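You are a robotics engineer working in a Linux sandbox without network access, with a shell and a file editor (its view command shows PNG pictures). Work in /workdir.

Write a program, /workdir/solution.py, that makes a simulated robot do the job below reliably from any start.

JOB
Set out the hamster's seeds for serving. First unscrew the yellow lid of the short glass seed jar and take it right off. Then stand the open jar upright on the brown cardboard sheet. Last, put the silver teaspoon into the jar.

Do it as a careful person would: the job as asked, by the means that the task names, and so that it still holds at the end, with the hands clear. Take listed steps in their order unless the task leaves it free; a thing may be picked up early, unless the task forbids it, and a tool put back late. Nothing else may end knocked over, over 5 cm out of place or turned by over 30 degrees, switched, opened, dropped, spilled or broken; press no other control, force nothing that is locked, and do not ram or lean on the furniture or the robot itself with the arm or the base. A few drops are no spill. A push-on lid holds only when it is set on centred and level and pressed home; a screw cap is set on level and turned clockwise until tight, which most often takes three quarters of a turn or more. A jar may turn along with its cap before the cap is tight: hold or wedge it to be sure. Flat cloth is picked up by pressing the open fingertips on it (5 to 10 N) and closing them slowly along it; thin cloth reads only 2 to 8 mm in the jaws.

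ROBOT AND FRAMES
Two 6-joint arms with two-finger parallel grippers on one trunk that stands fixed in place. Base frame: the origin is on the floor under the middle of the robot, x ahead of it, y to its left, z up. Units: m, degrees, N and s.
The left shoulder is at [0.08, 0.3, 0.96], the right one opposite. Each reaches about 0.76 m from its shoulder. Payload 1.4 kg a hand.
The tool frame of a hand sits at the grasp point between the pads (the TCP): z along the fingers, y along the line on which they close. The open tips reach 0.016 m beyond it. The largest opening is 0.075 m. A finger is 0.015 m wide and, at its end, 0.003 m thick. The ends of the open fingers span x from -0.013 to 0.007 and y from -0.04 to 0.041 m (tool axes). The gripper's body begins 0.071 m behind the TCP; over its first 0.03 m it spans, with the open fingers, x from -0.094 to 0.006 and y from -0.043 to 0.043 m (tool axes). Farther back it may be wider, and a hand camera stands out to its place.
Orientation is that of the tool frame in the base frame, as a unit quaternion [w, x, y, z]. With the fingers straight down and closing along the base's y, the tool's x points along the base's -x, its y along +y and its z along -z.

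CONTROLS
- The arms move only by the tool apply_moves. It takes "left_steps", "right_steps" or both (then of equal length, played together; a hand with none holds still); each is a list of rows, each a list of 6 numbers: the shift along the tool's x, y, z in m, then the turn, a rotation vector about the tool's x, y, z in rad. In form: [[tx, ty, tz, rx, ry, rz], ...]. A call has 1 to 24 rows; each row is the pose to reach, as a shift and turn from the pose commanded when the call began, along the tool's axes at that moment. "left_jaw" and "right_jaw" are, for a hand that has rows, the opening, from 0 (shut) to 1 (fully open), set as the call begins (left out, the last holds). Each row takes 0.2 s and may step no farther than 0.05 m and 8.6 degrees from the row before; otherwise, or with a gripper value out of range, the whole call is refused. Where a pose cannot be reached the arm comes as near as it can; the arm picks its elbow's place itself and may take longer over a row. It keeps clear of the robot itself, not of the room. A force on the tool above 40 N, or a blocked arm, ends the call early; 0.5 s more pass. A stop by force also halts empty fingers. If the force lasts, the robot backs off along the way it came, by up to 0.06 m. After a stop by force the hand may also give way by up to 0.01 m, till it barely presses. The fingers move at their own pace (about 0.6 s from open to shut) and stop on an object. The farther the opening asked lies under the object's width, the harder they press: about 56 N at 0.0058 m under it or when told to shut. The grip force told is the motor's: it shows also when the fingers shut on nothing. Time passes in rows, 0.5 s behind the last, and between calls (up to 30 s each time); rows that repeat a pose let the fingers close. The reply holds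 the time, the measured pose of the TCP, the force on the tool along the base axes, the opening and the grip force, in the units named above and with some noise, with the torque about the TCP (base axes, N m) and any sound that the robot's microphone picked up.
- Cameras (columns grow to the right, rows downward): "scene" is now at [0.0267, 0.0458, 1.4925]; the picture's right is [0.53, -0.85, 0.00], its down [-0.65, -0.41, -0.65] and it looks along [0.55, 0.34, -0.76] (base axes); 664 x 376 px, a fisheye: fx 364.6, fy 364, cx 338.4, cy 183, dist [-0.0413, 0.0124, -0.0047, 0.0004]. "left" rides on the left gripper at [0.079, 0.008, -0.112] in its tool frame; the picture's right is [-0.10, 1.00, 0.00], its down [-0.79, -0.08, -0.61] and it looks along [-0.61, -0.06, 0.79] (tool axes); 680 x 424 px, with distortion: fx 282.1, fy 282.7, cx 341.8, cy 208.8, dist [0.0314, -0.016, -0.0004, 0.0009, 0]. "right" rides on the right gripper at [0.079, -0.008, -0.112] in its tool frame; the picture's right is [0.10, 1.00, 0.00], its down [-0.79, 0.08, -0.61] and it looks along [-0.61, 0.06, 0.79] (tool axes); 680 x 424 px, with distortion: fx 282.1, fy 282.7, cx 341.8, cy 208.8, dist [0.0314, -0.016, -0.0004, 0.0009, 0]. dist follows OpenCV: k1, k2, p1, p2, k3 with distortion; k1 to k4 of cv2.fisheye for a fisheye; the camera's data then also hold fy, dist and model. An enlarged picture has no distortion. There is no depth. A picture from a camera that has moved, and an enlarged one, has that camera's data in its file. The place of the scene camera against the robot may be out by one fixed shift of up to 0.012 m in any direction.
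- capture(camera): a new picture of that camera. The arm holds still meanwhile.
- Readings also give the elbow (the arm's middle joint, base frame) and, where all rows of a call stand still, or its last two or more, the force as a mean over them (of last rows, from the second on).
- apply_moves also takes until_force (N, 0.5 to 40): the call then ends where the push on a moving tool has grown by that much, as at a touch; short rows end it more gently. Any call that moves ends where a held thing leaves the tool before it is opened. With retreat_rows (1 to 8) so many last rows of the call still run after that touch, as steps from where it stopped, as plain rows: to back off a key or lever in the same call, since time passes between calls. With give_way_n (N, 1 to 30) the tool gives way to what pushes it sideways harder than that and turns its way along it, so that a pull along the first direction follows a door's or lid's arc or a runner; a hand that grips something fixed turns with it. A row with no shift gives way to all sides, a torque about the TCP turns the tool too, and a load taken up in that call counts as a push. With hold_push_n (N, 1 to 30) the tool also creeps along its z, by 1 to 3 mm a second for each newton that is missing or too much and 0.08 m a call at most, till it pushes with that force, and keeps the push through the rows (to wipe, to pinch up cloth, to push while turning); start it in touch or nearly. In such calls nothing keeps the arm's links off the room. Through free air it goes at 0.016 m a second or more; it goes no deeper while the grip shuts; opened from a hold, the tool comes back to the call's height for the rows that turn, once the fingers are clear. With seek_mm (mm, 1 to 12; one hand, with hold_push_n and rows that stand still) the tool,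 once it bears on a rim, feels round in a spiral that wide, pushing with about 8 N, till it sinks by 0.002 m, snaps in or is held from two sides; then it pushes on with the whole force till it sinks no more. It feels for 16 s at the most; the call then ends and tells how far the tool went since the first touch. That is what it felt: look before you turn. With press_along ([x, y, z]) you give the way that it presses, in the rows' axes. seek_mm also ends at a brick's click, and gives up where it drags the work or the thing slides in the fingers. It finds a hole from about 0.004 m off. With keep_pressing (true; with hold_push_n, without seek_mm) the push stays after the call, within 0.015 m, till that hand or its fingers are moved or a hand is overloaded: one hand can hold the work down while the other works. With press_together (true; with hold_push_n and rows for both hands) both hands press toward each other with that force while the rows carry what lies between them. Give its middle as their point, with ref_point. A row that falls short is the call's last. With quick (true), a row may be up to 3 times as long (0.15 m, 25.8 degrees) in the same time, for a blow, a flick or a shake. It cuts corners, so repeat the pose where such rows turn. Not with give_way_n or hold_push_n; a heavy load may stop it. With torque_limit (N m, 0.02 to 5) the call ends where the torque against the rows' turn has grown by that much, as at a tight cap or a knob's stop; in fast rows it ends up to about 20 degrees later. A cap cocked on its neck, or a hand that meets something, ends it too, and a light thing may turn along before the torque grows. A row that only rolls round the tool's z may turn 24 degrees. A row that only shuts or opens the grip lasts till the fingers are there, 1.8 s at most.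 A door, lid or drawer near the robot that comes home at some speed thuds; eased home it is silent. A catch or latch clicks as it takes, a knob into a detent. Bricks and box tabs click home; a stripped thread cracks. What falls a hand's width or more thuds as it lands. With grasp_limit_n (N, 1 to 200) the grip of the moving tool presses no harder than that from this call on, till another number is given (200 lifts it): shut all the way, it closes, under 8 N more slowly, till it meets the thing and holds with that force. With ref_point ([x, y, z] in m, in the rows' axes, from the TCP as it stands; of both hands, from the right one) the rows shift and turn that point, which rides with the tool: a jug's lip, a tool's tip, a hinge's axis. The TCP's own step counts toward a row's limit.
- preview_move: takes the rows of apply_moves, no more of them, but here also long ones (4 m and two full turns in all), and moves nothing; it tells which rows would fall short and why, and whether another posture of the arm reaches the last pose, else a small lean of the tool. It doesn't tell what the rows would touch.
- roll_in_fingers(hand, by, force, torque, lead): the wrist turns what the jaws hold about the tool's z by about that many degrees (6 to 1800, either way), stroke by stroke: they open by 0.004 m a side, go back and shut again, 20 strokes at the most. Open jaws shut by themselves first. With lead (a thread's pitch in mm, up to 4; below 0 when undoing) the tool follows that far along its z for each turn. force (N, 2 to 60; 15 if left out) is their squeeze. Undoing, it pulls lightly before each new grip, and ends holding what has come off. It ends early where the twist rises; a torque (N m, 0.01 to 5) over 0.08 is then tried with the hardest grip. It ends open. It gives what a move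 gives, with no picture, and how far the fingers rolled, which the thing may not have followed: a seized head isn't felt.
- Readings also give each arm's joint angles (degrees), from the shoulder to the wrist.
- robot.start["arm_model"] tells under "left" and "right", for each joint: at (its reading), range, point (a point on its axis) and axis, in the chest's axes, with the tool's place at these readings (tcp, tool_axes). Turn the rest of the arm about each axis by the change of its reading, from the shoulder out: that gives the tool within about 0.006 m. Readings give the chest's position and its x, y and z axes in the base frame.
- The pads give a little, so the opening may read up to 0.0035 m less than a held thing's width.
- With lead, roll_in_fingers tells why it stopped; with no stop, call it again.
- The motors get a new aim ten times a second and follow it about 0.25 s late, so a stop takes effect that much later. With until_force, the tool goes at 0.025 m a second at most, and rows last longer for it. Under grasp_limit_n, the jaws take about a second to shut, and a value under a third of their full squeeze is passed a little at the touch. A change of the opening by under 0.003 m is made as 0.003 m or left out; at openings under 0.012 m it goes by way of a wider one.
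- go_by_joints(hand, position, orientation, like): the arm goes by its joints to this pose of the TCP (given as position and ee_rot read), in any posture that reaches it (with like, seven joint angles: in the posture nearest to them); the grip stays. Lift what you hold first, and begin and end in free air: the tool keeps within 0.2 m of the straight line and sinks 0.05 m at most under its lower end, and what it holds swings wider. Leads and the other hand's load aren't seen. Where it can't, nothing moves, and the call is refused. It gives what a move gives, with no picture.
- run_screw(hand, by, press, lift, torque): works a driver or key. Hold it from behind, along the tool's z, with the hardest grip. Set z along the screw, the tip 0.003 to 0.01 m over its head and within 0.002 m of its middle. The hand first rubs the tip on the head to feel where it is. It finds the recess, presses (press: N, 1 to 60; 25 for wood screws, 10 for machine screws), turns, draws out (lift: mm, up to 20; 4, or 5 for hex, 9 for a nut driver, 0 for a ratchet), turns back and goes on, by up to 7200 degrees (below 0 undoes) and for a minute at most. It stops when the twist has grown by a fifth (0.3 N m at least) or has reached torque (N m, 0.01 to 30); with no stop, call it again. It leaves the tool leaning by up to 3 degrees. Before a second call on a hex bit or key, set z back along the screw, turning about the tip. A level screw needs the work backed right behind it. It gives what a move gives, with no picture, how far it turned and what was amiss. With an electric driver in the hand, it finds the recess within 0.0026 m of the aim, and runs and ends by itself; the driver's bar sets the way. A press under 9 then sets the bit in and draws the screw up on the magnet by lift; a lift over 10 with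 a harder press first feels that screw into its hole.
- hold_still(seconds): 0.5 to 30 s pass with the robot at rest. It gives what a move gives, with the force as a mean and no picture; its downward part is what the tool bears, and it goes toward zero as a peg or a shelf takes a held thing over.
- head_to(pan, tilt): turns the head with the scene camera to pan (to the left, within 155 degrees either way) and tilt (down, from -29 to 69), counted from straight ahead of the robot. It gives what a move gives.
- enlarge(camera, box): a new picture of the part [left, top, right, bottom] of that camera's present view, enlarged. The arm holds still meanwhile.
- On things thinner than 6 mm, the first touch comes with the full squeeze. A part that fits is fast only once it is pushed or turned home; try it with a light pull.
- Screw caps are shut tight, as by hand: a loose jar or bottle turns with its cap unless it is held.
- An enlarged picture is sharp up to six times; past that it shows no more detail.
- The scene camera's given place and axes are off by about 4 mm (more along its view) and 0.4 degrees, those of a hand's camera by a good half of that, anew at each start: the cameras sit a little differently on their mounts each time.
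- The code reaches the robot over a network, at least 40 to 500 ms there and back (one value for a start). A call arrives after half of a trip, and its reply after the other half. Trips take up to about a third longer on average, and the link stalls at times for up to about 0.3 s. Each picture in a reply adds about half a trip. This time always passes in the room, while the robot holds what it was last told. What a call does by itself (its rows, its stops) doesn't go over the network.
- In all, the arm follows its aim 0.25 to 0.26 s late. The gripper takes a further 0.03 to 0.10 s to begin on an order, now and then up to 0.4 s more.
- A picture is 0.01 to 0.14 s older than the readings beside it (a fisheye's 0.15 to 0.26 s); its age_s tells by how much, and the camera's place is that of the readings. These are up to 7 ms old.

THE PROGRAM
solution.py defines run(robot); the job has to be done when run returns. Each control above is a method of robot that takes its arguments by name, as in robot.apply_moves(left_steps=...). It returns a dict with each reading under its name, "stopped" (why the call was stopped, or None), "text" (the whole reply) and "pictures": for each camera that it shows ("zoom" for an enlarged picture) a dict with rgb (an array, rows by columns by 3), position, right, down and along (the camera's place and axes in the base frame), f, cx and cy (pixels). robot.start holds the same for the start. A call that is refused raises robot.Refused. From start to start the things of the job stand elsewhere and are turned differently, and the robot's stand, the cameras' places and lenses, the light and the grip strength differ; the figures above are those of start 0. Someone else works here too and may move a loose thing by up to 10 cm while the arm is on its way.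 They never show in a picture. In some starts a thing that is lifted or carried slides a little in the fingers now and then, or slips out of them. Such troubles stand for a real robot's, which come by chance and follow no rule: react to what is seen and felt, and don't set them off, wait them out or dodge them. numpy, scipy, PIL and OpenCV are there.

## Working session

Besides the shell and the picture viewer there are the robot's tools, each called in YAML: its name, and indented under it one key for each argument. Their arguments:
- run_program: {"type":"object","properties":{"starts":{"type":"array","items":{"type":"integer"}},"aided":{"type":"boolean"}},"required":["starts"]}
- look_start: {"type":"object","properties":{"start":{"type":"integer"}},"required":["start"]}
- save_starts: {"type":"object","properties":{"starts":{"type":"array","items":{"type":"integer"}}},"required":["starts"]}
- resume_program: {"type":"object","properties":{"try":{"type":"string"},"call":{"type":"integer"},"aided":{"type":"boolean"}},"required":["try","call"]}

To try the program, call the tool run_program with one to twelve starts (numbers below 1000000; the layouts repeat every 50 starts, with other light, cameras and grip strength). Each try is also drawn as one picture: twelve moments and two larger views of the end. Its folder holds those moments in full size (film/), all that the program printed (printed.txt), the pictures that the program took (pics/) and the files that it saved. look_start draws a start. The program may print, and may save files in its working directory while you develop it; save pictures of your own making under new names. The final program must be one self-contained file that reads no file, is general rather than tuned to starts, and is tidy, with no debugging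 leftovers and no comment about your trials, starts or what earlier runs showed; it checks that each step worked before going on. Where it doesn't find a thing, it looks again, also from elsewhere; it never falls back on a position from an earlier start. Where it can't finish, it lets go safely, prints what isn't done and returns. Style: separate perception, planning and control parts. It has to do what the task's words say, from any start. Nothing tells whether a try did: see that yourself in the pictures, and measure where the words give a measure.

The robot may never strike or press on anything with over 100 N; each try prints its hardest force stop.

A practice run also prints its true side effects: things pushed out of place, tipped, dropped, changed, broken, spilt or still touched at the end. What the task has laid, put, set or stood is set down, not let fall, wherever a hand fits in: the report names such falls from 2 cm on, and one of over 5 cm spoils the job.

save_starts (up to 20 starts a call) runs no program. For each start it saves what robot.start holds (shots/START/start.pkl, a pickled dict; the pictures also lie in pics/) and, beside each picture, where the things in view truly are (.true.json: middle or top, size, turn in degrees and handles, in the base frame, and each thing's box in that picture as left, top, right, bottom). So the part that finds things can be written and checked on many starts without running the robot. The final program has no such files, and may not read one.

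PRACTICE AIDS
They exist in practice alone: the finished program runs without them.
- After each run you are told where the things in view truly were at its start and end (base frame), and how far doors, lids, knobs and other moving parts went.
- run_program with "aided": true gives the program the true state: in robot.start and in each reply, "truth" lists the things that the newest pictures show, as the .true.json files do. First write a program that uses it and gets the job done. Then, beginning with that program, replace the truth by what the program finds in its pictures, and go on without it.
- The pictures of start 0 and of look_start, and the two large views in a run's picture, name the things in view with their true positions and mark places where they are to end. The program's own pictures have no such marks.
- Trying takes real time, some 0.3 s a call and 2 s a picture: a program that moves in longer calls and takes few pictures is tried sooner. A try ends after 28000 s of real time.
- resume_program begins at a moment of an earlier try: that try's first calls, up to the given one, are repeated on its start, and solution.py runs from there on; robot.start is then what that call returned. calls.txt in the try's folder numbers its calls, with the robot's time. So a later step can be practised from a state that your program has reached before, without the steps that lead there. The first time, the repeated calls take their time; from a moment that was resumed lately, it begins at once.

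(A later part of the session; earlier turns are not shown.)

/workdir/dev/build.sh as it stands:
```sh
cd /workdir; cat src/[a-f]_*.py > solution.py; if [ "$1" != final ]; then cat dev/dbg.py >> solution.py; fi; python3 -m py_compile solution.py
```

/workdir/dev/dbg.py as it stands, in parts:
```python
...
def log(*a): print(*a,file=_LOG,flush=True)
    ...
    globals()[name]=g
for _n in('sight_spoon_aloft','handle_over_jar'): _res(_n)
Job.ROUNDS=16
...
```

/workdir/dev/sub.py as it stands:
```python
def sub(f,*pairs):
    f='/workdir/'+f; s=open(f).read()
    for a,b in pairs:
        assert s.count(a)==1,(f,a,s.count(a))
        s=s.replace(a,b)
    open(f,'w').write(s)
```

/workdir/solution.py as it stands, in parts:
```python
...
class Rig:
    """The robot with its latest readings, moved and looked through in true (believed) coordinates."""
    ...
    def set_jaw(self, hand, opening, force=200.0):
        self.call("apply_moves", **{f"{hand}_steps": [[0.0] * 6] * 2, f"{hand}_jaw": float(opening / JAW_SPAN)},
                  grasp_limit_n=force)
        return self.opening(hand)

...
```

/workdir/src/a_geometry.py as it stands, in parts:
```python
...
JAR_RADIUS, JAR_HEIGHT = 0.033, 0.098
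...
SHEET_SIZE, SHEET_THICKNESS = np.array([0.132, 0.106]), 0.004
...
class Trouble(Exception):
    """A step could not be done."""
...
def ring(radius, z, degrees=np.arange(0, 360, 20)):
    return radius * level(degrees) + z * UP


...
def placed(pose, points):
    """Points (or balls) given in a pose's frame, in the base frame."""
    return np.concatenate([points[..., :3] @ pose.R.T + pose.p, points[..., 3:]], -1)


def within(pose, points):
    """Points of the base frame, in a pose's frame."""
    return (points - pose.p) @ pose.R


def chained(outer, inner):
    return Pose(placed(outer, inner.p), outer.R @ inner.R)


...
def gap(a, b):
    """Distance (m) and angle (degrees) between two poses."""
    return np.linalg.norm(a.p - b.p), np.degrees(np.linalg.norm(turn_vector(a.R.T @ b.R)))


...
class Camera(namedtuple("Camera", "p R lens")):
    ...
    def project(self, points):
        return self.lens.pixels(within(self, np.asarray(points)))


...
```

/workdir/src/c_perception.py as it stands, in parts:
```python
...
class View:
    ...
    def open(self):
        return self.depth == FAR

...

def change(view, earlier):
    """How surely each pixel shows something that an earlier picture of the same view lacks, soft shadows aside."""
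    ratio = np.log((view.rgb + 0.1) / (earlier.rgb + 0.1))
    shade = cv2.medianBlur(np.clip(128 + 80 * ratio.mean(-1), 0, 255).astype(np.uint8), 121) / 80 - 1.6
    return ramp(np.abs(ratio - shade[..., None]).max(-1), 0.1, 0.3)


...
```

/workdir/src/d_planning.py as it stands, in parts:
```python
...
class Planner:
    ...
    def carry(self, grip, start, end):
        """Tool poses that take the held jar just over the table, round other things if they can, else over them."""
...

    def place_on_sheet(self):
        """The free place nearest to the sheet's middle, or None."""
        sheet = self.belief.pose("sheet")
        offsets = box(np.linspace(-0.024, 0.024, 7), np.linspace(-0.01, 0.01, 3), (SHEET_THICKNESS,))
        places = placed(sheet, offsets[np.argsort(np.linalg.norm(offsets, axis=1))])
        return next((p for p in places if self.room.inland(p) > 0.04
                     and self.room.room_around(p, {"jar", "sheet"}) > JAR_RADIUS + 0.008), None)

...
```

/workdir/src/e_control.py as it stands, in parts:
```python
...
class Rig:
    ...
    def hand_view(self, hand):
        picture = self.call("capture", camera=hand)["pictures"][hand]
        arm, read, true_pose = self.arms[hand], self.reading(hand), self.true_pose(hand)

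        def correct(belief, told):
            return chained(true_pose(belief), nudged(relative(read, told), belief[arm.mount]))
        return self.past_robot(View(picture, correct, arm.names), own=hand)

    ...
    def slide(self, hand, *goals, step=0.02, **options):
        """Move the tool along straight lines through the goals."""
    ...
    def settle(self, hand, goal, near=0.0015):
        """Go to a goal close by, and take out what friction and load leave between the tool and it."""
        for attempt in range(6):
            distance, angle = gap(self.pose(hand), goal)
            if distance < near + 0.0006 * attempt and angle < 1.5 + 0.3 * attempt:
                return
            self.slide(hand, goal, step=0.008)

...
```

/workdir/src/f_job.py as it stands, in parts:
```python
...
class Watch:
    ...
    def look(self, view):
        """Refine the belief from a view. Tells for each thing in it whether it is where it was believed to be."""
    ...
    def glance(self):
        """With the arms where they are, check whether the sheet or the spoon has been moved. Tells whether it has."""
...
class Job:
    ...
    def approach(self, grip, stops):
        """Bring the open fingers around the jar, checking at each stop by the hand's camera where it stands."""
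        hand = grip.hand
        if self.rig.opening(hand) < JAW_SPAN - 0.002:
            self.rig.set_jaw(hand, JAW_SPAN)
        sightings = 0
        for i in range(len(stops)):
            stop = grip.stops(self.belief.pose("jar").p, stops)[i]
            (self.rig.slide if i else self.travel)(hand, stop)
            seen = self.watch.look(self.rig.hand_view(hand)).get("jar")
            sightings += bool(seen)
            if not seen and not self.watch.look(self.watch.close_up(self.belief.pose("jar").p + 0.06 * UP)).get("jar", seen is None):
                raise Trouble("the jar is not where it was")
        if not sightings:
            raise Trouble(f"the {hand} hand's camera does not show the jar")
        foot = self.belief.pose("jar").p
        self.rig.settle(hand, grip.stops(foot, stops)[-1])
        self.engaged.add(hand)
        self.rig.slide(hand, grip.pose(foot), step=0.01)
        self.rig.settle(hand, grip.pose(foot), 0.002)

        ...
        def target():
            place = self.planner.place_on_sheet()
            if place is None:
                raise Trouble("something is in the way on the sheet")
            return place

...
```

View /tmp/m.jpg

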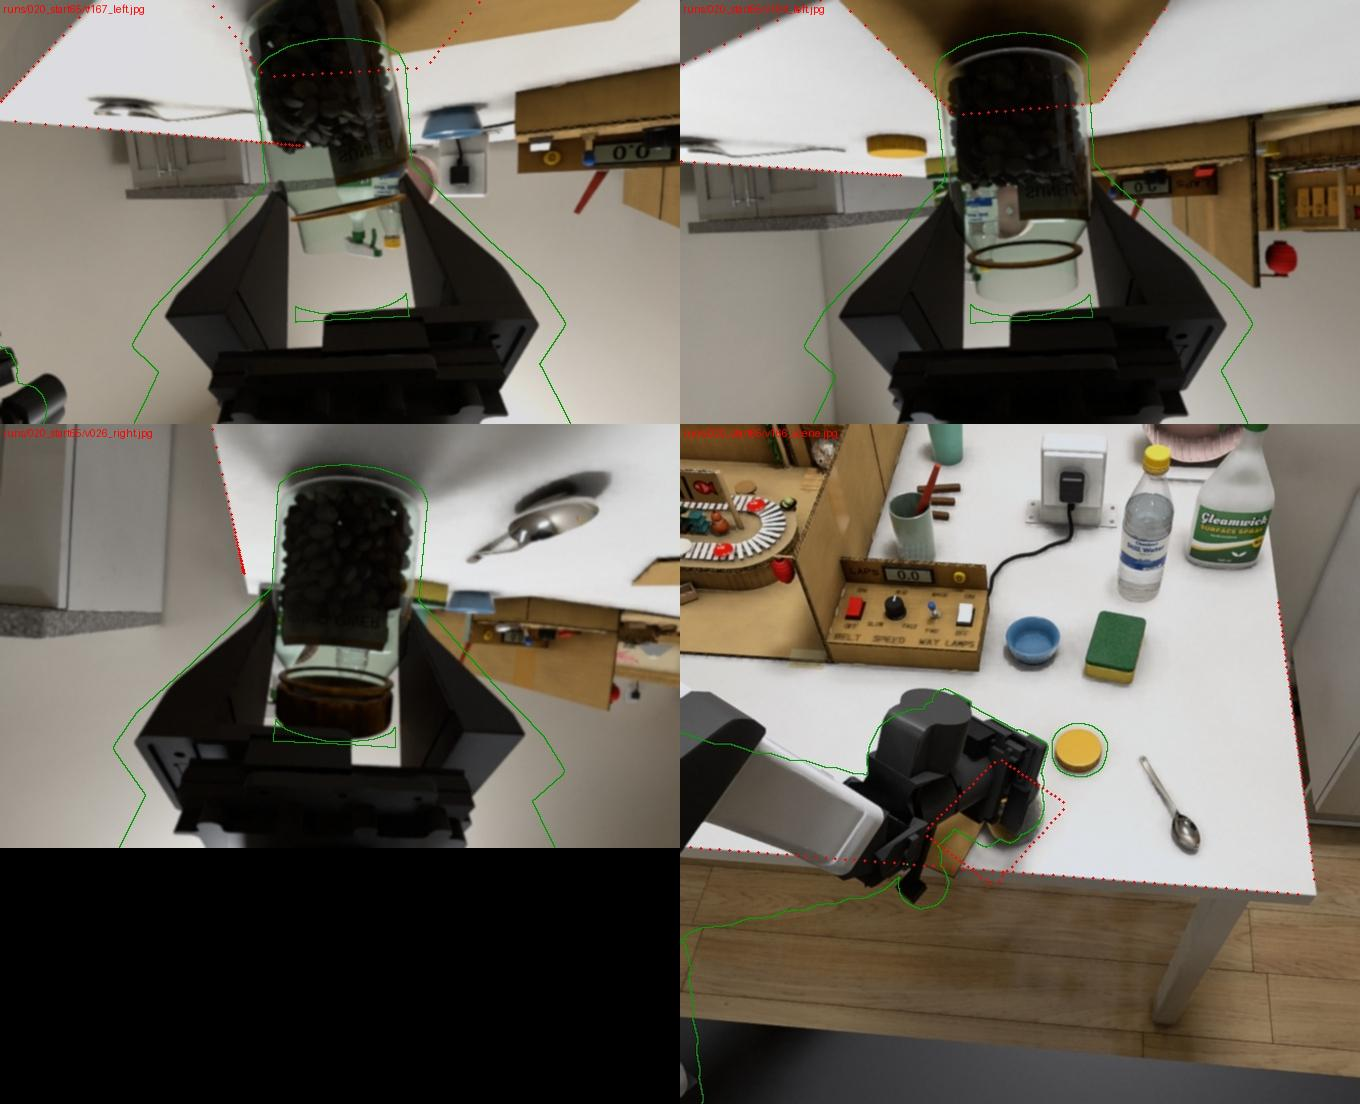

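```bash
cd /workdir; cat > /tmp/e.py <<'E'
exec(open('dev/sub.py').read())
sub('src/c_perception.py',('''def change(view, earlier):''','''def slide_of_jar(view, earlier, belief, jar):
    """How far (m) the seeds of a held jar with this pose have moved between two pictures of the hand's camera."""
    camera, size = view.camera(belief), np.array(view.open.shape[::-1])
    pixels = camera.project(placed(jar, np.vstack([ring(0.02, 0.012), ring(0.02, 0.06)])))
    (left, top), (right, bottom) = np.clip([pixels.min(0), pixels.max(0)], 0, size).astype(int)
    now, before = (np.log(np.clip(v.rgb.mean(-1), 0.03, 0.3)).astype(np.float32) for v in (view, earlier))
    scores = cv2.matchTemplate(now, before[top:bottom, left:right], cv2.TM_CCOEFF_NORMED)
    shift = np.subtract(np.unravel_index(np.argmax(scores), scores.shape), (top, left))
    return np.linalg.norm(shift) * (np.linalg.norm((jar.p - camera.p)[:2]) - JAR_RADIUS) / view.lens.focal[0]


def change(view, earlier):'''))
sub('src/d_planning.py',('''    def place_on_sheet(self):''','''    def legs(self, way, held):
        """A way of the held jar cut into legs, short ones where the jar would drag the sheet along if it slid down."""
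        legs, start = [[]], way[0]
        for previous, pose in zip(way, way[1:]):
            outside = np.abs(within(self.belief.pose("sheet"), chained(pose, held).p)[:2]) - SHEET_SIZE / 2
            if legs[-1] and np.linalg.norm(np.maximum(outside, 0)) < JAR_RADIUS + 0.008 and gap(start, pose)[0] > 0.035:
                legs, start = [*legs, []], previous
            legs[-1].append(pose)
        return legs

    def place_on_sheet(self):'''))
sub('src/f_job.py',('''        hand = grip.hand
        self.watch.glance()
        for _ in range(3):
            way, grip = self.planner.carry(grip, foot, target())
            self.rig.settle(hand, way[0], 0.004)
            self.rig.slide(hand, *way[1:], step=0.015)
            foot = target()
            if not self.watch.glance():
                break
        self.watch.look(self.rig.hand_view(hand))
''','''        hand, held, gripped = grip.hand, self.rig.loads[grip.hand].pose, self.rig.hand_view(grip.hand)

        def checked_view():
            view = self.rig.hand_view(hand)
            if slide_of_jar(view, gripped, self.belief, chained(self.rig.pose(hand), held)) > 0.006:
                raise Trouble("the jar has slid in the fingers")
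            return view

        self.watch.glance()
        for _ in range(3):
            way, grip = self.planner.carry(grip, foot, target())
            self.rig.settle(hand, way[0], 0.004)
            for leg in self.planner.legs(way, held):
                checked_view()
                self.rig.slide(hand, *leg, step=0.015)
            foot = target()
            if not self.watch.glance():
                break
        self.watch.look(checked_view())
'''))
sub('dev/dbg.py',("for _n in('sight_spoon_aloft','handle_over_jar')","for _n in('sight_spoon_aloft','handle_over_jar','slide_of_jar')"))
E
python3 /tmp/e.py; sh dev/build.sh; cat dev/sum.py | head -40; sed -n '/def body_grip/,/def jar_grip/p' src/d_planning.py
```

```text
import sys,glob,re,os
for d in sorted(glob.glob(f'/workdir/runs/{sys.argv[1]}_*'),key=lambda s:int(s.split('start')[1])):
    L=open(d+'/log.txt').read().split('\n')
    steps=[l.split()[1] for l in L if l.startswith('== ') and l.split()[1] in('move_jar','open_jar','move_spoon','serve_spoon')]
    print(os.path.basename(d),' '.join(s.replace('_jar','J').replace('_spoon','S') for s in steps),'| strokes',sum('L_jaw=0.93' in l for l in L)+1,
      '|',' '.join(re.sub(r'.*?(aloft|over_jar).*?(0\.\d\d|1\.0).*',r'\1\2',l) for l in L if l.startswith('-> sight_sp') or l.startswith('-> handle')),
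      '| spoon',' '.join(l.split('score ')[1][:4] for l in L if l.startswith('spoon#')))
    last=''
    for i,l in enumerate(L):
        if l.startswith('!!'):
            m=' '.join(l.split()[2:])
            if m!=last or not L[i-1].startswith('!!'): print('    line',i+1,l[:140])
            last=m
        elif 'Traceback' in l or 'Error' in l or (l.startswith(' #') and 'stopped' in l): print('    line',i+1,l[:170])
    def body_grip(self, hand, foot, pitch, stops):
        grips = (Grip(hand, heading, pitch, 0.055) for heading in self.headings(hand, foot))
        return next((grip for grip in grips
                     if self.fits(hand, grip.stops(foot, ((0, 0), (0, 0.04), *stops)), without={"jar"})), None)

    def jar_grip(self, start, end):
```

run_program:
  starts: [65,56,53,64,69,71]
  aided: true

```text
start 65: the program ran to its end; ended at 350 s after 207 calls; force stops 0; side effects: none; picture: runs/021_start65/film.png
truly, at the start (base frame, m): seed jar middle [0.599, -0.177, 0.799], turned 97.0 degrees; cardboard offcut middle [0.434, 0.099, 0.752], turned 146.0 degrees; teaspoon middle [0.474, -0.098, 0.757], turned -154.0 degrees; seed jar lid middle [0.599, -0.177, 0.844], turned 97.0 degrees; belt switch middle [0.712, 0.318, 0.798], turned to -11.0 degrees (shut -11.0, open 11.0); speed dial middle [0.712, 0.263, 0.802], turned to 0.0 degrees (shut -120.0, open 120.0); direction lever middle [0.704, 0.211, 0.814], turned to -24.0 degrees (shut -24.0, open 24.0); lantern switch middle [0.712, 0.17, 0.798], turned to -11.0 degrees (shut -11.0, open 11.0); lap reset button middle [0.764, 0.184, 0.814], slid to -0.0 (shut 0.0, open 0.002); water dish middle [0.7, 0.08, 0.765], turned -90.0 degrees; sponge middle [0.7, -0.03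, 0.766]
truly, at the end (base frame, m): seed jar middle [0.436, 0.101, 0.803], turned 127.0 degrees; cardboard offcut middle [0.434, 0.099, 0.752], turned 146.0 degrees; teaspoon middle [0.433, 0.112, 0.826], turned -74.0 degrees
truly, parts that move: belt switch turns from -11 (shut) to 11 (open) degrees: -11 at the start, -11 to -11 on the way, -11 at the end; speed dial turns from -120 (shut) to 120 (open) degrees: 0 at the start, 0 to 0 on the way, 0 at the end; direction lever turns from -24 (shut) to 24 (open) degrees: -24 at the start, -24 to -24 on the way, -24 at the end; lantern switch turns from -11 (shut) to 11 (open) degrees: -11 at the start, -11 to -11 on the way, -11 at the end; lap reset button slides from 0 (shut) to 2 (open) mm: -0 at the start, -0 to -0 on the way, -0 at the end; spray bottle trigger turns from 0 (shut) to 20 (open) degrees: -0 at the start, -0 to -0 on the way, -0 at the end
Done: the open jar stands on the cardboard sheet with the teaspoon in it.

start 56: the program ran to its end; ended at 395 s after 248 calls; force stops 0; side effects: none; picture: runs/021_start56/film.png
truly, at the start (base frame, m): seed jar middle [0.62, -0.109, 0.799], turned 13.0 degrees; cardboard offcut middle [0.508, 0.114, 0.752], turned 104.0 degrees; teaspoon middle [0.5, -0.054, 0.757], turned -59.0 degrees; seed jar lid middle [0.62, -0.109, 0.844], turned 13.0 degrees; direction lever middle [0.754, 0.261, 0.814], turned to -24.0 degrees (shut -24.0, open 24.0); speed dial middle [0.762, 0.313, 0.802], turned to 0.0 degrees (shut -120.0, open 120.0); belt switch middle [0.762, 0.368, 0.798], turned to -11.0 degrees (shut -11.0, open 11.0); lantern switch middle [0.762, 0.22, 0.798], turned to -11.0 degrees (shut -11.0, open 11.0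); water dish middle [0.75, 0.13, 0.765], turned -90.0 degrees; lap reset button middle [0.814, 0.234, 0.814], slid to -0.0 (shut 0.0, open 0.002)
truly, at the end (base frame, m): seed jar middle [0.513, 0.112, 0.803], turned 39.0 degrees; cardboard offcut middle [0.508, 0.114, 0.752], turned 104.0 degrees; teaspoon middle [0.511, 0.102, 0.828], turned 89.0 degrees
truly, parts that move: direction lever turns from -24 (shut) to 24 (open) degrees: -24 at the start, -24 to -24 on the way, -24 at the end; speed dial turns from -120 (shut) to 120 (open) degrees: 0 at the start, 0 to 0 on the way, 0 at the end; belt switch turns from -11 (shut) to 11 (open) degrees: -11 at the start, -11 to -11 on the way, -11 at the end; lantern switch turns from -11 (shut) to 11 (open) degrees: -11 at the start, -11 to -11 on the way, -11 at the end; lap reset button slides from 0 (shut) to 2 (open) mm: -0 at the start, -0 to -0 on the way, -0 at the end; spray bottle trigger turns from 0 (shut) to 20 (open) degrees: -0 at the start, -0 to -0 on the way, -0 at the end
Starting over, as the spoon slipped out of the left hand.
Done: the open jar stands on the cardboard sheet with the teaspoon in it.

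start 53: the program ran to its end; ended at 322 s after 195 calls; force stops 0; side effects: none; picture: runs/021_start53/film.png
truly, at the start (base frame, m): seed jar middle [0.588, -0.108, 0.799], turned 161.0 degrees; cardboard offcut middle [0.487, 0.227, 0.752], turned 118.0 degrees; teaspoon middle [0.475, 0.063, 0.757], turned -135.0 degrees; seed jar lid middle [0.588, -0.108, 0.844], turned 161.0 degrees; direction lever middle [0.704, 0.261, 0.814], turned to -24.0 degrees (shut -24.0, open 24.0); speed dial middle [0.712, 0.313, 0.802], turned to 0.0 degrees (shut -120.0, open 120.0); belt switch middle [0.712, 0.368, 0.798], turned to -11.0 degrees (shut -11.0, open 11.0); lantern switch middle [0.712, 0.22, 0.798], turned to -11.0 degrees (shut -11.0, open 11.0); water dish middle [0.7, 0.13, 0.765], turned -90.0 degrees; lap reset button middle [0.764, 0.234, 0.814], slid to -0.0 (shut 0.0, open 0.002); sponge middle [0.7, 0.02, 0.766]
truly, at the end (base frame, m): seed jar middle [0.494, 0.233, 0.803], turned -115.0 degrees; cardboard offcut middle [0.487, 0.227, 0.752], turned 118.0 degrees; teaspoon middle [0.49, 0.226, 0.826], turned 98.0 degrees
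truly, parts that move: direction lever turns from -24 (shut) to 24 (open) degrees: -24 at the start, -24 to -24 on the way, -24 at the end; speed dial turns from -120 (shut) to 120 (open) degrees: 0 at the start, 0 to 0 on the way, 0 at the end; belt switch turns from -11 (shut) to 11 (open) degrees: -11 at the start, -11 to -11 on the way, -11 at the end; lantern switch turns from -11 (shut) to 11 (open) degrees: -11 at the start, -11 to -11 on the way, -11 at the end; lap reset button slides from 0 (shut) to 2 (open) mm: -0 at the start, -0 to -0 on the way, -0 at the end; spray bottle trigger turns from 0 (shut) to 20 (open) degrees: -0 at the start, -0 to -0 on the way, -0 at the end
Done: the open jar stands on the cardboard sheet with the teaspoon in it.

start 64: the program ran to its end; ended at 528 s after 284 calls; force stops 0; side effects: none; picture: runs/021_start64/film.png
truly, at the start (base frame, m): seed jar middle [0.537, -0.095, 0.799], turned -6.0 degrees; cardboard offcut middle [0.459, 0.119, 0.752], turned -30.0 degrees; teaspoon middle [0.431, -0.132, 0.757], turned 63.0 degrees; seed jar lid middle [0.537, -0.095, 0.844], turned -6.0 degrees; direction lever middle [0.654, 0.261, 0.814], turned to -24.0 degrees (shut -24.0, open 24.0); speed dial middle [0.662, 0.313, 0.802], turned to 0.0 degrees (shut -120.0, open 120.0); belt switch middle [0.662, 0.368, 0.798], turned to -11.0 degrees (shut -11.0, open 11.0); lantern switch middle [0.662, 0.22, 0.798], turned to -11.0 degrees (shut -11.0, open 11.0); water dish middle [0.65, 0.13, 0.765], turned -90.0 degrees; sponge middle [0.65, 0.02, 0.766]; dusting brush middle [0.83, 0.302, 0.831], turned -91.0 degrees; brush pot middle [0.83, 0.32, 0.793], turned -90.0 degrees
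truly, at the end (base frame, m): seed jar middle [0.457, 0.119, 0.803], turned 28.0 degrees; cardboard offcut middle [0.459, 0.119, 0.752], turned -30.0 degrees; teaspoon middle [0.46, 0.116, 0.828], turned 107.0 degrees; speed dial middle [0.662, 0.313, 0.802], turned to 0.0 degrees (shut -120.0, open 120.0); direction lever middle [0.654, 0.261, 0.814], turned to -24.0 degrees (shut -24.0, open 24.0); seed jar lid middle [0.393, -0.008, 0.757], turned -50.0 degrees
truly, parts that move: direction lever turns from -24 (shut) to 24 (open) degrees: -24 at the start, -24 to -24 on the way, -24 at the end; speed dial turns from -120 (shut) to 120 (open) degrees: 0 at the start, 0 to 0 on the way, 0 at the end; belt switch turns from -11 (shut) to 11 (open) degrees: -11 at the start, -11 to -11 on the way, -11 at the end; lantern switch turns from -11 (shut) to 11 (open) degrees: -11 at the start, -11 to -11 on the way, -11 at the end; spray bottle trigger turns from 0 (shut) to 20 (open) degrees: -0 at the start, -0 to -0 on the way, -0 at the end; lap reset button slides from 0 (shut) to 2 (open) mm: -0 at the start, -0 to -0 on the way, -0 at the end
Starting over, as the right arm was stopped: stopped in row 8 (right hand): the held thing left the tool; the commanded pose is now the measured one.
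Starting over, as the spoon is not where it was.
Starting over, as the spoon slipped out of the right hand.
Done: the open jar stands on the cardboard sheet with the teaspoon in it.

start 69: the program ran to its end; ended at 317 s after 201 calls; force stops 0; side effects: none; picture: runs/021_start69/film.png
truly, at the start (base frame, m): seed jar middle [0.541, -0.115, 0.799], turned 128.0 degrees; cardboard offcut middle [0.569, 0.222, 0.752], turned -56.0 degrees; teaspoon middle [0.437, 0.055, 0.757], turned -95.0 degrees; seed jar lid middle [0.541, -0.115, 0.844], turned 128.0 degrees; direction lever middle [0.704, 0.261, 0.814], turned to -24.0 degrees (shut -24.0, open 24.0); speed dial middle [0.712, 0.313, 0.802], turned to 0.0 degrees (shut -120.0, open 120.0); belt switch middle [0.712, 0.368, 0.798], turned to -11.0 degrees (shut -11.0, open 11.0); lantern switch middle [0.712, 0.22, 0.798], turned to -11.0 degrees (shut -11.0, open 11.0); water dish middle [0.7, 0.13, 0.765], turned -90.0 degrees; lap reset button middle [0.764, 0.234, 0.814], slid to -0.0 (shut 0.0, open 0.002); sponge middle [0.7, 0.02, 0.766]
truly, at the end (base frame, m): seed jar middle [0.581, 0.224, 0.803], turned 160.0 degrees; cardboard offcut middle [0.569, 0.222, 0.752], turned -56.0 degrees; teaspoon middle [0.579, 0.214, 0.829], turned 95.0 degrees
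truly, parts that move: direction lever turns from -24 (shut) to 24 (open) degrees: -24 at the start, -24 to -24 on the way, -24 at the end; speed dial turns from -120 (shut) to 120 (open) degrees: 0 at the start, 0 to 0 on the way, 0 at the end; belt switch turns from -11 (shut) to 11 (open) degrees: -11 at the start, -11 to -11 on the way, -11 at the end; lantern switch turns from -11 (shut) to 11 (open) degrees: -11 at the start, -11 to -11 on the way, -11 at the end; lap reset button slides from 0 (shut) to 2 (open) mm: -0 at the start, -0 to -0 on the way, -0 at the end; spray bottle trigger turns from 0 (shut) to 20 (open) degrees: -0 at the start, -0 to -0 on the way, -0 at the end
Done: the open jar stands on the cardboard sheet with the teaspoon in it.

start 71: the program ran to its end; ended at 307 s after 192 calls; force stops 0; side effects: none; picture: runs/021_start71/film.png
truly, at the start (base frame, m): seed jar middle [0.601, -0.131, 0.799], turned -111.0 degrees; cardboard offcut middle [0.553, 0.196, 0.752], turned 98.0 degrees; teaspoon middle [0.545, 0.064, 0.757], turned -15.0 degrees; seed jar lid middle [0.601, -0.131, 0.844], turned -111.0 degrees; direction lever middle [0.704, 0.261, 0.814], turned to -24.0 degrees (shut -24.0, open 24.0); speed dial middle [0.712, 0.313, 0.802], turned to 0.0 degrees (shut -120.0, open 120.0); belt switch middle [0.712, 0.368, 0.798], turned to -11.0 degrees (shut -11.0, open 11.0); lantern switch middle [0.712, 0.22, 0.798], turned to -11.0 degrees (shut -11.0, open 11.0); water dish middle [0.7, 0.13, 0.765], turned -90.0 degrees; lap reset button middle [0.764, 0.234, 0.814], slid to -0.0 (shut 0.0, open 0.002); sponge middle [0.7, 0.02, 0.766]
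truly, at the end (base frame, m): seed jar middle [0.557, 0.196, 0.803], turned -79.0 degrees; cardboard offcut middle [0.553, 0.196, 0.752], turned 98.0 degrees; teaspoon middle [0.556, 0.188, 0.827], turned 85.0 degrees
truly, parts that move: direction lever turns from -24 (shut) to 24 (open) degrees: -24 at the start, -24 to -24 on the way, -24 at the end; speed dial turns from -120 (shut) to 120 (open) degrees: 0 at the start, 0 to 0 on the way, 0 at the end; belt switch turns from -11 (shut) to 11 (open) degrees: -11 at the start, -11 to -11 on the way, -11 at the end; lantern switch turns from -11 (shut) to 11 (open) degrees: -11 at the start, -11 to -11 on the way, -11 at the end; lap reset button slides from 0 (shut) to 2 (open) mm: -0 at the start, -0 to -0 on the way, -0 at the end; spray bottle trigger turns from 0 (shut) to 20 (open) degrees: -0 at the start, -0 to -0 on the way, -0 at the end
Done: the open jar stands on the cardboard sheet with the teaspoon in it.
```

```bash
cd /workdir; cat > /tmp/sl.py <<'E'
import glob,re,sys
for f in sorted(glob.glob(f'runs/{sys.argv[1]}_*/log.txt')):
    out=[];last=None
    for l in open(f):
        m=re.match(r' #(\d+) \d+s [LR]=(\d+).*? p\[(-?\d+) (-?\d+) (\d+)\].* w([\d.]+) jar\[(-?\d+) (-?\d+) (\d+)\]y-?\d+t(\d+)',l)
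        if m: last=m
        if 'gl=40.0' in l: out.append(f'\n   dz{int(m[5])-int(m[9])}:' if m else '\n   ?')
        if l.startswith('-> slide_of'): out.append(f"{float(l.split()[-1])*1000:.1f}"+(f"(dz{int(last[5])-int(last[9])},z{int(last[9])-799})" if last else ''))
    print(f.split('/')[1],' '.join(out))
E
python3 /tmp/sl.py 021; python3 dev/sum.py 021 | cut -c1-200
```

```text
021_start53 
   dz2: 0.0(dz3,z8) 0.0(dz6,z3) 
   dz3: 0.0(dz5,z9) 2.6(dz0,z8) 2.7(dz0,z15) 2.9(dz0,z13) 2.5(dz0,z14) 2.0(dz0,z14) 2.4(dz-1,z14) 2.0(dz0,z15)
021_start56 
   dz0: 0.0(dz0,z15) 0.0(dz2,z9) 
   dz1: 0.0(dz2,z15) 0.0(dz0,z15) 0.0(dz0,z14) 0.0(dz0,z14) 0.0(dz0,z18) 0.0(dz-1,z17) 0.0(dz0,z18) 0.0(dz-1,z17) 0.0(dz-1,z17)
021_start64 
   dz9: 0.0(dz10,z7) 
   dz9: 0.0(dz10,z4) 0.0(dz10,z5) 
   dz6: 0.0(dz8,z12) 0.0(dz8,z19) 0.0(dz8,z16) 0.0(dz9,z15) 2.3(dz9,z15) 2.3(dz9,z15) 2.3(dz9,z15) 2.3(dz9,z15)
021_start65 
   dz7: 0.0(dz8,z9) 0.0(dz6,z9) 
   dz4: 0.0(dz4,z29) 1.7(dz3,z34) 2.9(dz4,z33) 2.9(dz4,z32) 3.0(dz3,z33) 2.9(dz3,z33) 2.9(dz4,z32) 2.9(dz3,z32)
021_start69 
   dz4: 0.0(dz5,z11) 0.0(dz6,z8) 
   dz5: 0.0(dz6,z15) 2.3(dz3,z13) 2.3(dz3,z18) 1.9(dz3,z19) 1.9(dz2,z19) 1.9(dz2,z19) 1.9(dz2,z20)
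021_start71 
   dz1: 0.0(dz2,z14) 0.0(dz4,z8) 
   dz4: 0.0(dz6,z27) 0.0(dz4,z23) 0.0(dz4,z26) 0.0(dz4,z31) 0.0(dz3,z29) 0.0(dz4,z31) 0.0(dz3,z31)
021_start53 openJ moveJ openJ moveJ serveS | strokes 5 | aloft0.59 aloft0.61 over_jar1.0 | spoon 0.99 0.99 0.99 0.99 0.94 0.79
021_start56 openJ moveS openJ moveS openJ moveJ openJ moveJ serveS | strokes 5 | aloft0.68 aloft0.72 over_jar1.0 | spoon 0.97 0.97 0.73 0.97 0.99 0.76 0.98 0.98 0.98 0.98 0.98 0.65
    line 43  #23 33s L=6 p[492 -26 787] d[5 6 -3] h-60 F[-1 0 -2] T0.03 w0.0 spoon[498 -47 757]y-60t13 stopped in row 6 (left hand): the held thing left the tool; the commanded pose 
    line 44 !! take_spoon the spoon slipped out of the left hand
021_start64 openJ moveJ openJ moveJ openJ moveJ serveS serveS serveS | strokes 6 | aloft0.75 aloft0.81 over_jar1.0 | spoon 0.94 0.94 0.95 0.95 0.94 0.97 0.01 0.95 0.94 0.75 0.92 0.78 0.78
    line 53  #26 43s R=15 p[520 -118 831] d[-9 -9 -17] h21 F[0 -1 -1] T0.03 w56.4 jar[527 -118 799]y-8t1 stopped in row 8 (right hand): the held thing left the tool; the commanded po
    line 55 !! move_jar the right arm was stopped: stopped in row 8 (right hand): the held thing left the tool; the commanded pose is now the measured o
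    line 316 !! take_spoon the spoon is not where it was
    line 349  #239 438s R=24 p[477 -137 895] d[-14 -8 -8] h62 F[0 0 0] T0.03 w0.0 jar[457 119 803]y28t0 spoon[526 -181 758]y51t176 stopped in row 5 (right hand): the held thing left t
    line 350 !! aim_spoon the spoon slipped out of the right hand
021_start65 openJ moveJ openJ moveJ serveS | strokes 7 | aloft0.70 over_jar1.0 | spoon 0.98 0.98 0.98 0.98 0.83 0.79 0.52
021_start69 openJ moveJ openJ moveJ serveS | strokes 6 | aloft0.73 aloft0.77 over_jar1.0 | spoon 0.98 0.97 0.98 0.98 0.98 0.85
021_start71 openJ moveJ openJ moveJ serveS | strokes 5 | aloft0.84 aloft0.86 over_jar1.0 | spoon 0.99 0.99 0.99 0.99 0.99 0.77
```

```bash
cd /workdir; cat >> solution.py <<'E'

_cnt=[0]
_slide=Rig.slide
def _slide2(self,hand,*goals,**k):
    r=_slide(self,hand,*goals,**k)
    if k.get('step')==0.015 and hand in self.loads:
        _cnt[0]+=1
        if _cnt[0] in (1,4,8):
            log('forced slide'); self.set_jaw(hand,0.069); self.set_jaw(hand,0.0,40.0)
    return r
Rig.slide=_slide2
E
```

```text
(no output)
```

run_program:
  starts: [53,69]
  aided: true

```text
start 53: the program ran to its end; ended at 377 s after 239 calls; force stops 0; side effects: none; picture: runs/022_start53/film.png
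truly, at the start (base frame, m): seed jar middle [0.588, -0.108, 0.799], turned 161.0 degrees; cardboard offcut middle [0.487, 0.227, 0.752], turned 118.0 degrees; teaspoon middle [0.475, 0.063, 0.757], turned -135.0 degrees; seed jar lid middle [0.588, -0.108, 0.844], turned 161.0 degrees; direction lever middle [0.704, 0.261, 0.814], turned to -24.0 degrees (shut -24.0, open 24.0); speed dial middle [0.712, 0.313, 0.802], turned to 0.0 degrees (shut -120.0, open 120.0); belt switch middle [0.712, 0.368, 0.798], turned to -11.0 degrees (shut -11.0, open 11.0); lantern switch middle [0.712, 0.22, 0.798], turned to -11.0 degrees (shut -11.0, open 11.0); water dish middle [0.7, 0.13, 0.765], turned -90.0 degrees; lap reset button middle [0.764, 0.234, 0.814], slid to -0.0 (shut 0.0, open 0.002); sponge middle [0.7, 0.02, 0.766]
truly, at the end (base frame, m): seed jar middle [0.475, 0.232, 0.803], turned -147.0 degrees; cardboard offcut middle [0.486, 0.225, 0.752], turned 117.0 degrees; teaspoon middle [0.467, 0.224, 0.828], turned 61.0 degrees; seed jar lid middle [0.553, -0.113, 0.757], turned 96.0 degrees
truly, parts that move: direction lever turns from -24 (shut) to 24 (open) degrees: -24 at the start, -24 to -24 on the way, -24 at the end; speed dial turns from -120 (shut) to 120 (open) degrees: 0 at the start, 0 to 0 on the way, 0 at the end; belt switch turns from -11 (shut) to 11 (open) degrees: -11 at the start, -11 to -11 on the way, -11 at the end; lantern switch turns from -11 (shut) to 11 (open) degrees: -11 at the start, -11 to -11 on the way, -11 at the end; lap reset button slides from 0 (shut) to 2 (open) mm: -0 at the start, -0 to -0 on the way, -0 at the end; spray bottle trigger turns from 0 (shut) to 20 (open) degrees: -0 at the start, -0 to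 -0 on the way, -0 at the end
Starting over, as the jar has slid in the fingers.
Starting over, as the jar has slid in the fingers.
Starting over, as the jar is not where it was.
Starting over, as the jar has slid in the fingers.
Done: the open jar stands on the cardboard sheet with the teaspoon in it.

start 69: the program ran to its end; ended at 572 s after 372 calls; force stops 0; side effects: none; picture: runs/022_start69/film.png
truly, at the start (base frame, m): seed jar middle [0.541, -0.115, 0.799], turned 128.0 degrees; cardboard offcut middle [0.569, 0.222, 0.752], turned -56.0 degrees; teaspoon middle [0.437, 0.055, 0.757], turned -95.0 degrees; seed jar lid middle [0.541, -0.115, 0.844], turned 128.0 degrees; direction lever middle [0.704, 0.261, 0.814], turned to -24.0 degrees (shut -24.0, open 24.0); speed dial middle [0.712, 0.313, 0.802], turned to 0.0 degrees (shut -120.0, open 120.0); belt switch middle [0.712, 0.368, 0.798], turned to -11.0 degrees (shut -11.0, open 11.0); lantern switch middle [0.712, 0.22, 0.798], turned to -11.0 degrees (shut -11.0, open 11.0); water dish middle [0.7, 0.13, 0.765], turned -90.0 degrees; lap reset button middle [0.764, 0.234, 0.814], slid to -0.0 (shut 0.0, open 0.002); sponge middle [0.7, 0.02, 0.766]
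truly, at the end (base frame, m): seed jar middle [0.58, 0.197, 0.803], turned 107.0 degrees; cardboard offcut middle [0.572, 0.222, 0.752], turned -56.0 degrees; teaspoon middle [0.586, 0.187, 0.829], turned 135.0 degrees
truly, parts that move: direction lever turns from -24 (shut) to 24 (open) degrees: -24 at the start, -24 to -24 on the way, -24 at the end; speed dial turns from -120 (shut) to 120 (open) degrees: 0 at the start, 0 to 0 on the way, 0 at the end; belt switch turns from -11 (shut) to 11 (open) degrees: -11 at the start, -11 to -11 on the way, -11 at the end; lantern switch turns from -11 (shut) to 11 (open) degrees: -11 at the start, -11 to -11 on the way, -11 at the end; lap reset button slides from 0 (shut) to 2 (open) mm: -0 at the start, -0 to -0 on the way, -0 at the end; spray bottle trigger turns from 0 (shut) to 20 (open) degrees: -0 at the start, -0 to -0 on the way, -0 at the end
Starting over, as the jar has slid in the fingers.
Starting over, as the jar has slid in the fingers.
Starting over, as the jar is not where it was.
Starting over, as the jar is not where it was.
Starting over, as the jar is not where it was.
Starting over, as the left hand's camera does not show the jar.
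Starting over, as the jar is not where it was.
Starting over, as the left hand's camera does not show the jar.
Starting over, as the jar is not where it was.
Starting over, as the left hand's camera does not show the jar.
Starting over, as the jar has slid in the fingers.
Starting over, as the left hand missed the spoon.
Starting over, as the spoon does not show over the jar.
Done: the open jar stands on the cardboard sheet with the teaspoon in it.
```

```bash
cd /workdir; python3 /tmp/sl.py 022; python3 dev/sum.py 022 | cut -c1-200; sed -n '/^class Room/,/def body_grip/p' src/d_planning.py
```

```text
022_start53 
   dz2: 0.0(dz3,z13) 
   dz29: 18.9(dz29,z0) 
   dz3: 1.1(dz4,z15) 1.5(dz-1,z21) 1.5(dz-1,z11) 
   dz11: 10.0(dz11,z2) 
   dz0: 0.0(dz0,z18) 0.0(dz1,z18) 0.0(dz1,z20) 0.0(dz0,z19) 
   dz28: 39.8(dz28,z4)
022_start69 
   dz5: 0.0(dz6,z8) 
   dz21: 13.9(dz21,z0) 
   dz6: 0.0(dz7,z13) 1.5(dz5,z14) 1.5(dz4,z16) 
   dz23: 13.6(dz23,z4) 
   dz3: 0.5(dz4,z16) 0.5(dz4,z15) 17.9(dz3,z17)
022_start53 openJ moveJ openJ moveJ moveJ moveJ serveS | strokes 5 | aloft0.70 aloft0.66 over_jar1.0 | spoon 0.99 0.99 0.99 0.99 0.99 0.99 0.92 0.76
    line 70 !! move_jar the jar has slid in the fingers
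    line 212 !! move_jar the jar has slid in the fingers
    line 239 !! approach the jar is not where it was
    line 284 !! move_jar the jar has slid in the fingers
022_start69 openJ moveJ openJ moveJ moveJ moveJ moveJ moveJ moveJ moveJ moveJ moveJ moveJ serveS serveS serveS | strokes 6 | aloft0.30 aloft0.76 aloft0.80 over_jar1.0 | spoon 0.98 0.98 0.98 0.98 0.98 
    line 66 !! move_jar the jar has slid in the fingers
    line 245 !! move_jar the jar has slid in the fingers
    line 269 !! approach the jar is not where it was
    line 291 !! approach the jar is not where it was
    line 310 !! approach the jar is not where it was
    line 333 !! approach the left hand's camera does not show the jar
    line 352 !! approach the jar is not where it was
    line 375 !! approach the left hand's camera does not show the jar
    line 394 !! approach the jar is not where it was
    line 417 !! approach the left hand's camera does not show the jar
    line 449 !! move_jar the jar has slid in the fingers
    line 485 !! take_spoon the left hand missed the spoon
    line 523 !! aim_spoon the spoon does not show over the jar
class Room:
    """What the arms have to keep clear of: the table, the known things on it and all other clutter."""

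    CELL = 0.01

    def __init__(self, belief):
        self.belief, self.things, self.field = belief, set(), np.ones((1, 1, 1))

    def map_clutter(self, heights):
        solid = heights.T[..., None] > np.arange(0.5, 40) * self.CELL
        if solid.any():
            self.field = (ndimage.distance_transform_edt(~solid) - 0.5) * self.CELL

    def spot(self, xy):
        return at(xy, self.belief["table"][2])

    def inland(self, points):
        return within(self.belief.pose("table"), points)[..., :2].min()

    def table_gap(self, balls):
        return corner_gap(within(self.belief.pose("table"), balls[:, :3]) * [-1, -1, 1], balls[:, 3])

    def thing_gap(self, balls, without=()):
        cells = (balls[:, :3] - self.spot(WORK_AREA[0])) / self.CELL
        gaps = [(ndimage.map_coordinates(self.field, cells.T, order=1, mode="nearest") - balls[:, 3]).min()]
        for name in self.things.difference(without):
            posts = placed(self.belief.pose(name), POSTS[name])
            aside = np.linalg.norm(balls[:, None, :2] - posts[:, :2], axis=2) - posts[:, 3]
            gaps.append(corner_gap(np.stack([aside, balls[:, None, 2] - posts[:, 2]], -1), balls[:, None, 3]))
        return min(gaps)

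    def room_around(self, points, without=()):
        """How far places on the table lie from anything on it."""
        points = np.atleast_2d(points)
        return self.thing_gap(np.c_[points[:, :2], np.tile([self.belief["table"][2], 0], (len(points), 1))], without)

    def spots(self, step):
        grid = [self.spot(xy) for xy in itertools.product(*(np.arange(*span, step) for span in WORK_AREA.T))]
        return [spot for spot in grid if self.inland(spot) > 0.05]


class Planner:
    """Chooses grips, places and ways that the arms can reach without touching anything else."""

    def __init__(self, rig, room):
        self.rig, self.room, self.belief = rig, room, room.belief
        self.failed = []  # hands and poses of grips that came to nothing, and are not to be tried again

    # ---- postures

    def balls(self, hand, q, pose, opening):
        return np.vstack([placed(pose, hand_balls(opening)), arm_balls(self.rig.arms[hand].kinematics, q)])

    def other_arm(self, hand):
        other = HANDS[hand == "left"]
        return self.balls(other, self.rig.joints(other), self.rig.pose(other), self.rig.opening(other))

    def clearance(self, hand, q, pose, opening, other, without=(), load=None):
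        """The least room that a posture leaves; fingertips and loads may rest on the table."""
        balls = self.balls(hand, q, pose, opening)
        resting = np.linalg.norm(balls[:, :3] - pose.p, axis=1) < 0.032 + opening / 4
        if load:
            balls = np.vstack([balls, placed(chained(pose, load.pose), LOAD_BALLS[load.name])])
            resting = np.pad(resting, (0, len(balls) - len(resting)), constant_values=True)
        outer = balls[np.linalg.norm(balls[:, :3] - self.rig.arms[hand].kinematics.base, axis=1) > 0.16]
        return min(self.room.table_gap(balls[~resting]), self.room.table_gap(balls[resting] * [1, 1, 1, 0]) + 0.012,
                   self.room.thing_gap(balls, without) - 0.002, ball_gap(balls, other) - 0.006,
                   corner_gap(outer[:, [0, 2]] - [TRUNK_FRONT, TRUNK_TOP], outer[:, 3]))

    def fits(self, hand, poses, opening=JAW_SPAN, without=(), other=None, load=None, margin=0.005, least_slack=3):
        """Whether the hand can be at each of these poses."""
        arm, postures = self.rig.arms[hand], []
        for pose in poses:
            if arm.kinematics.inverse(pose)[1] < 0 or any(
                    hand == who and np.less(gap(pose, where), (0.015, 3)).all() for who, where in self.failed):
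                return False
            q, slack = arm.joints_for(self.belief, pose)
            if slack < least_slack:
                return False
            postures.append(q)
        other = self.other_arm(hand) if other is None else other
        return all(self.clearance(hand, q, pose, opening, other, without, load) > margin
                   for q, pose in zip(postures, poses))

    def headings(self, hand, place, widest=60):
        """Headings for a hand at a place, the straightest first."""
        straight_on = heading_of(place - self.rig.arms[hand].kinematics.base)
        return [straight_on + turn_by for turn_by in sorted(range(-widest, widest + 1, 10), key=abs)]

    def route(self, hand, goal):
        """Joint postures that lead clear of everything to a pose."""
        arm, other = self.rig.arms[hand], self.other_arm(hand)
        opening, load = self.rig.opening(hand), self.rig.loads.get(hand)
        ends = [self.rig.pose(hand), goal]
        inward = [unit((arm.kinematics.base - end.p) * [1, 1, 0]) for end in ends]
        poses = [*ends, PARKED[hand], *(shifted(end, up * UP + back * way) for end, way in zip(ends, inward)
                                        for up, back in ((0.05, 0), (0.11, 0), (0.11, 0.06), (0.18, 0.08)))]
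        solved = [arm.joints_for(self.belief, pose) for pose in poses]
        if solved[1][1] < 0:
            raise Trouble(f"the {hand} hand cannot reach its goal")
        stops = [self.rig.joints(hand), solved[1][0], *(q for q, slack in solved[2:] if slack > 1)]
        stops += [q - [0, raised, 0, 0, 0, 0] for q in stops[:2] for raised in (12, 25)]
        tight = [self.clearance(hand, q, end, opening, other, load=load) - 0.004 for q, end in zip(stops, ends)]

        def is_clear(q):
            pose = arm.corrector(q, arm.kinematics.forward(q))(self.belief)
            needed = min([0.025, *(room for room, end in zip(tight, ends) if gap(pose, end)[0] < 0.12)])
            return self.clearance(hand, q, pose, opening, other, load=load) > needed

        queue, reached = [(0.0, [0])], set()
        while queue:
            cost, way = heapq.heappop(queue)
            if way[-1] in reached or (len(way) > 1 and not all(map(is_clear, arm.sweep(*(stops[i] for i in way[-2:]))))):
                continue
            if way[-1] == 1:
                return [q for a, b in zip(way, way[1:]) for q in arm.sweep(stops[a], stops[b])]
            reached.add(way[-1])
            for i in set(range(len(stops))) - reached:
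                heapq.heappush(queue, (cost + 5 + np.linalg.norm(stops[i] - stops[way[-1]]), way + [i]))
        raise Trouble(f"there is no clear way for the {hand} hand")

    # ---- carrying the jar

    def body_grip(self, hand, foot, pitch, stops):
```

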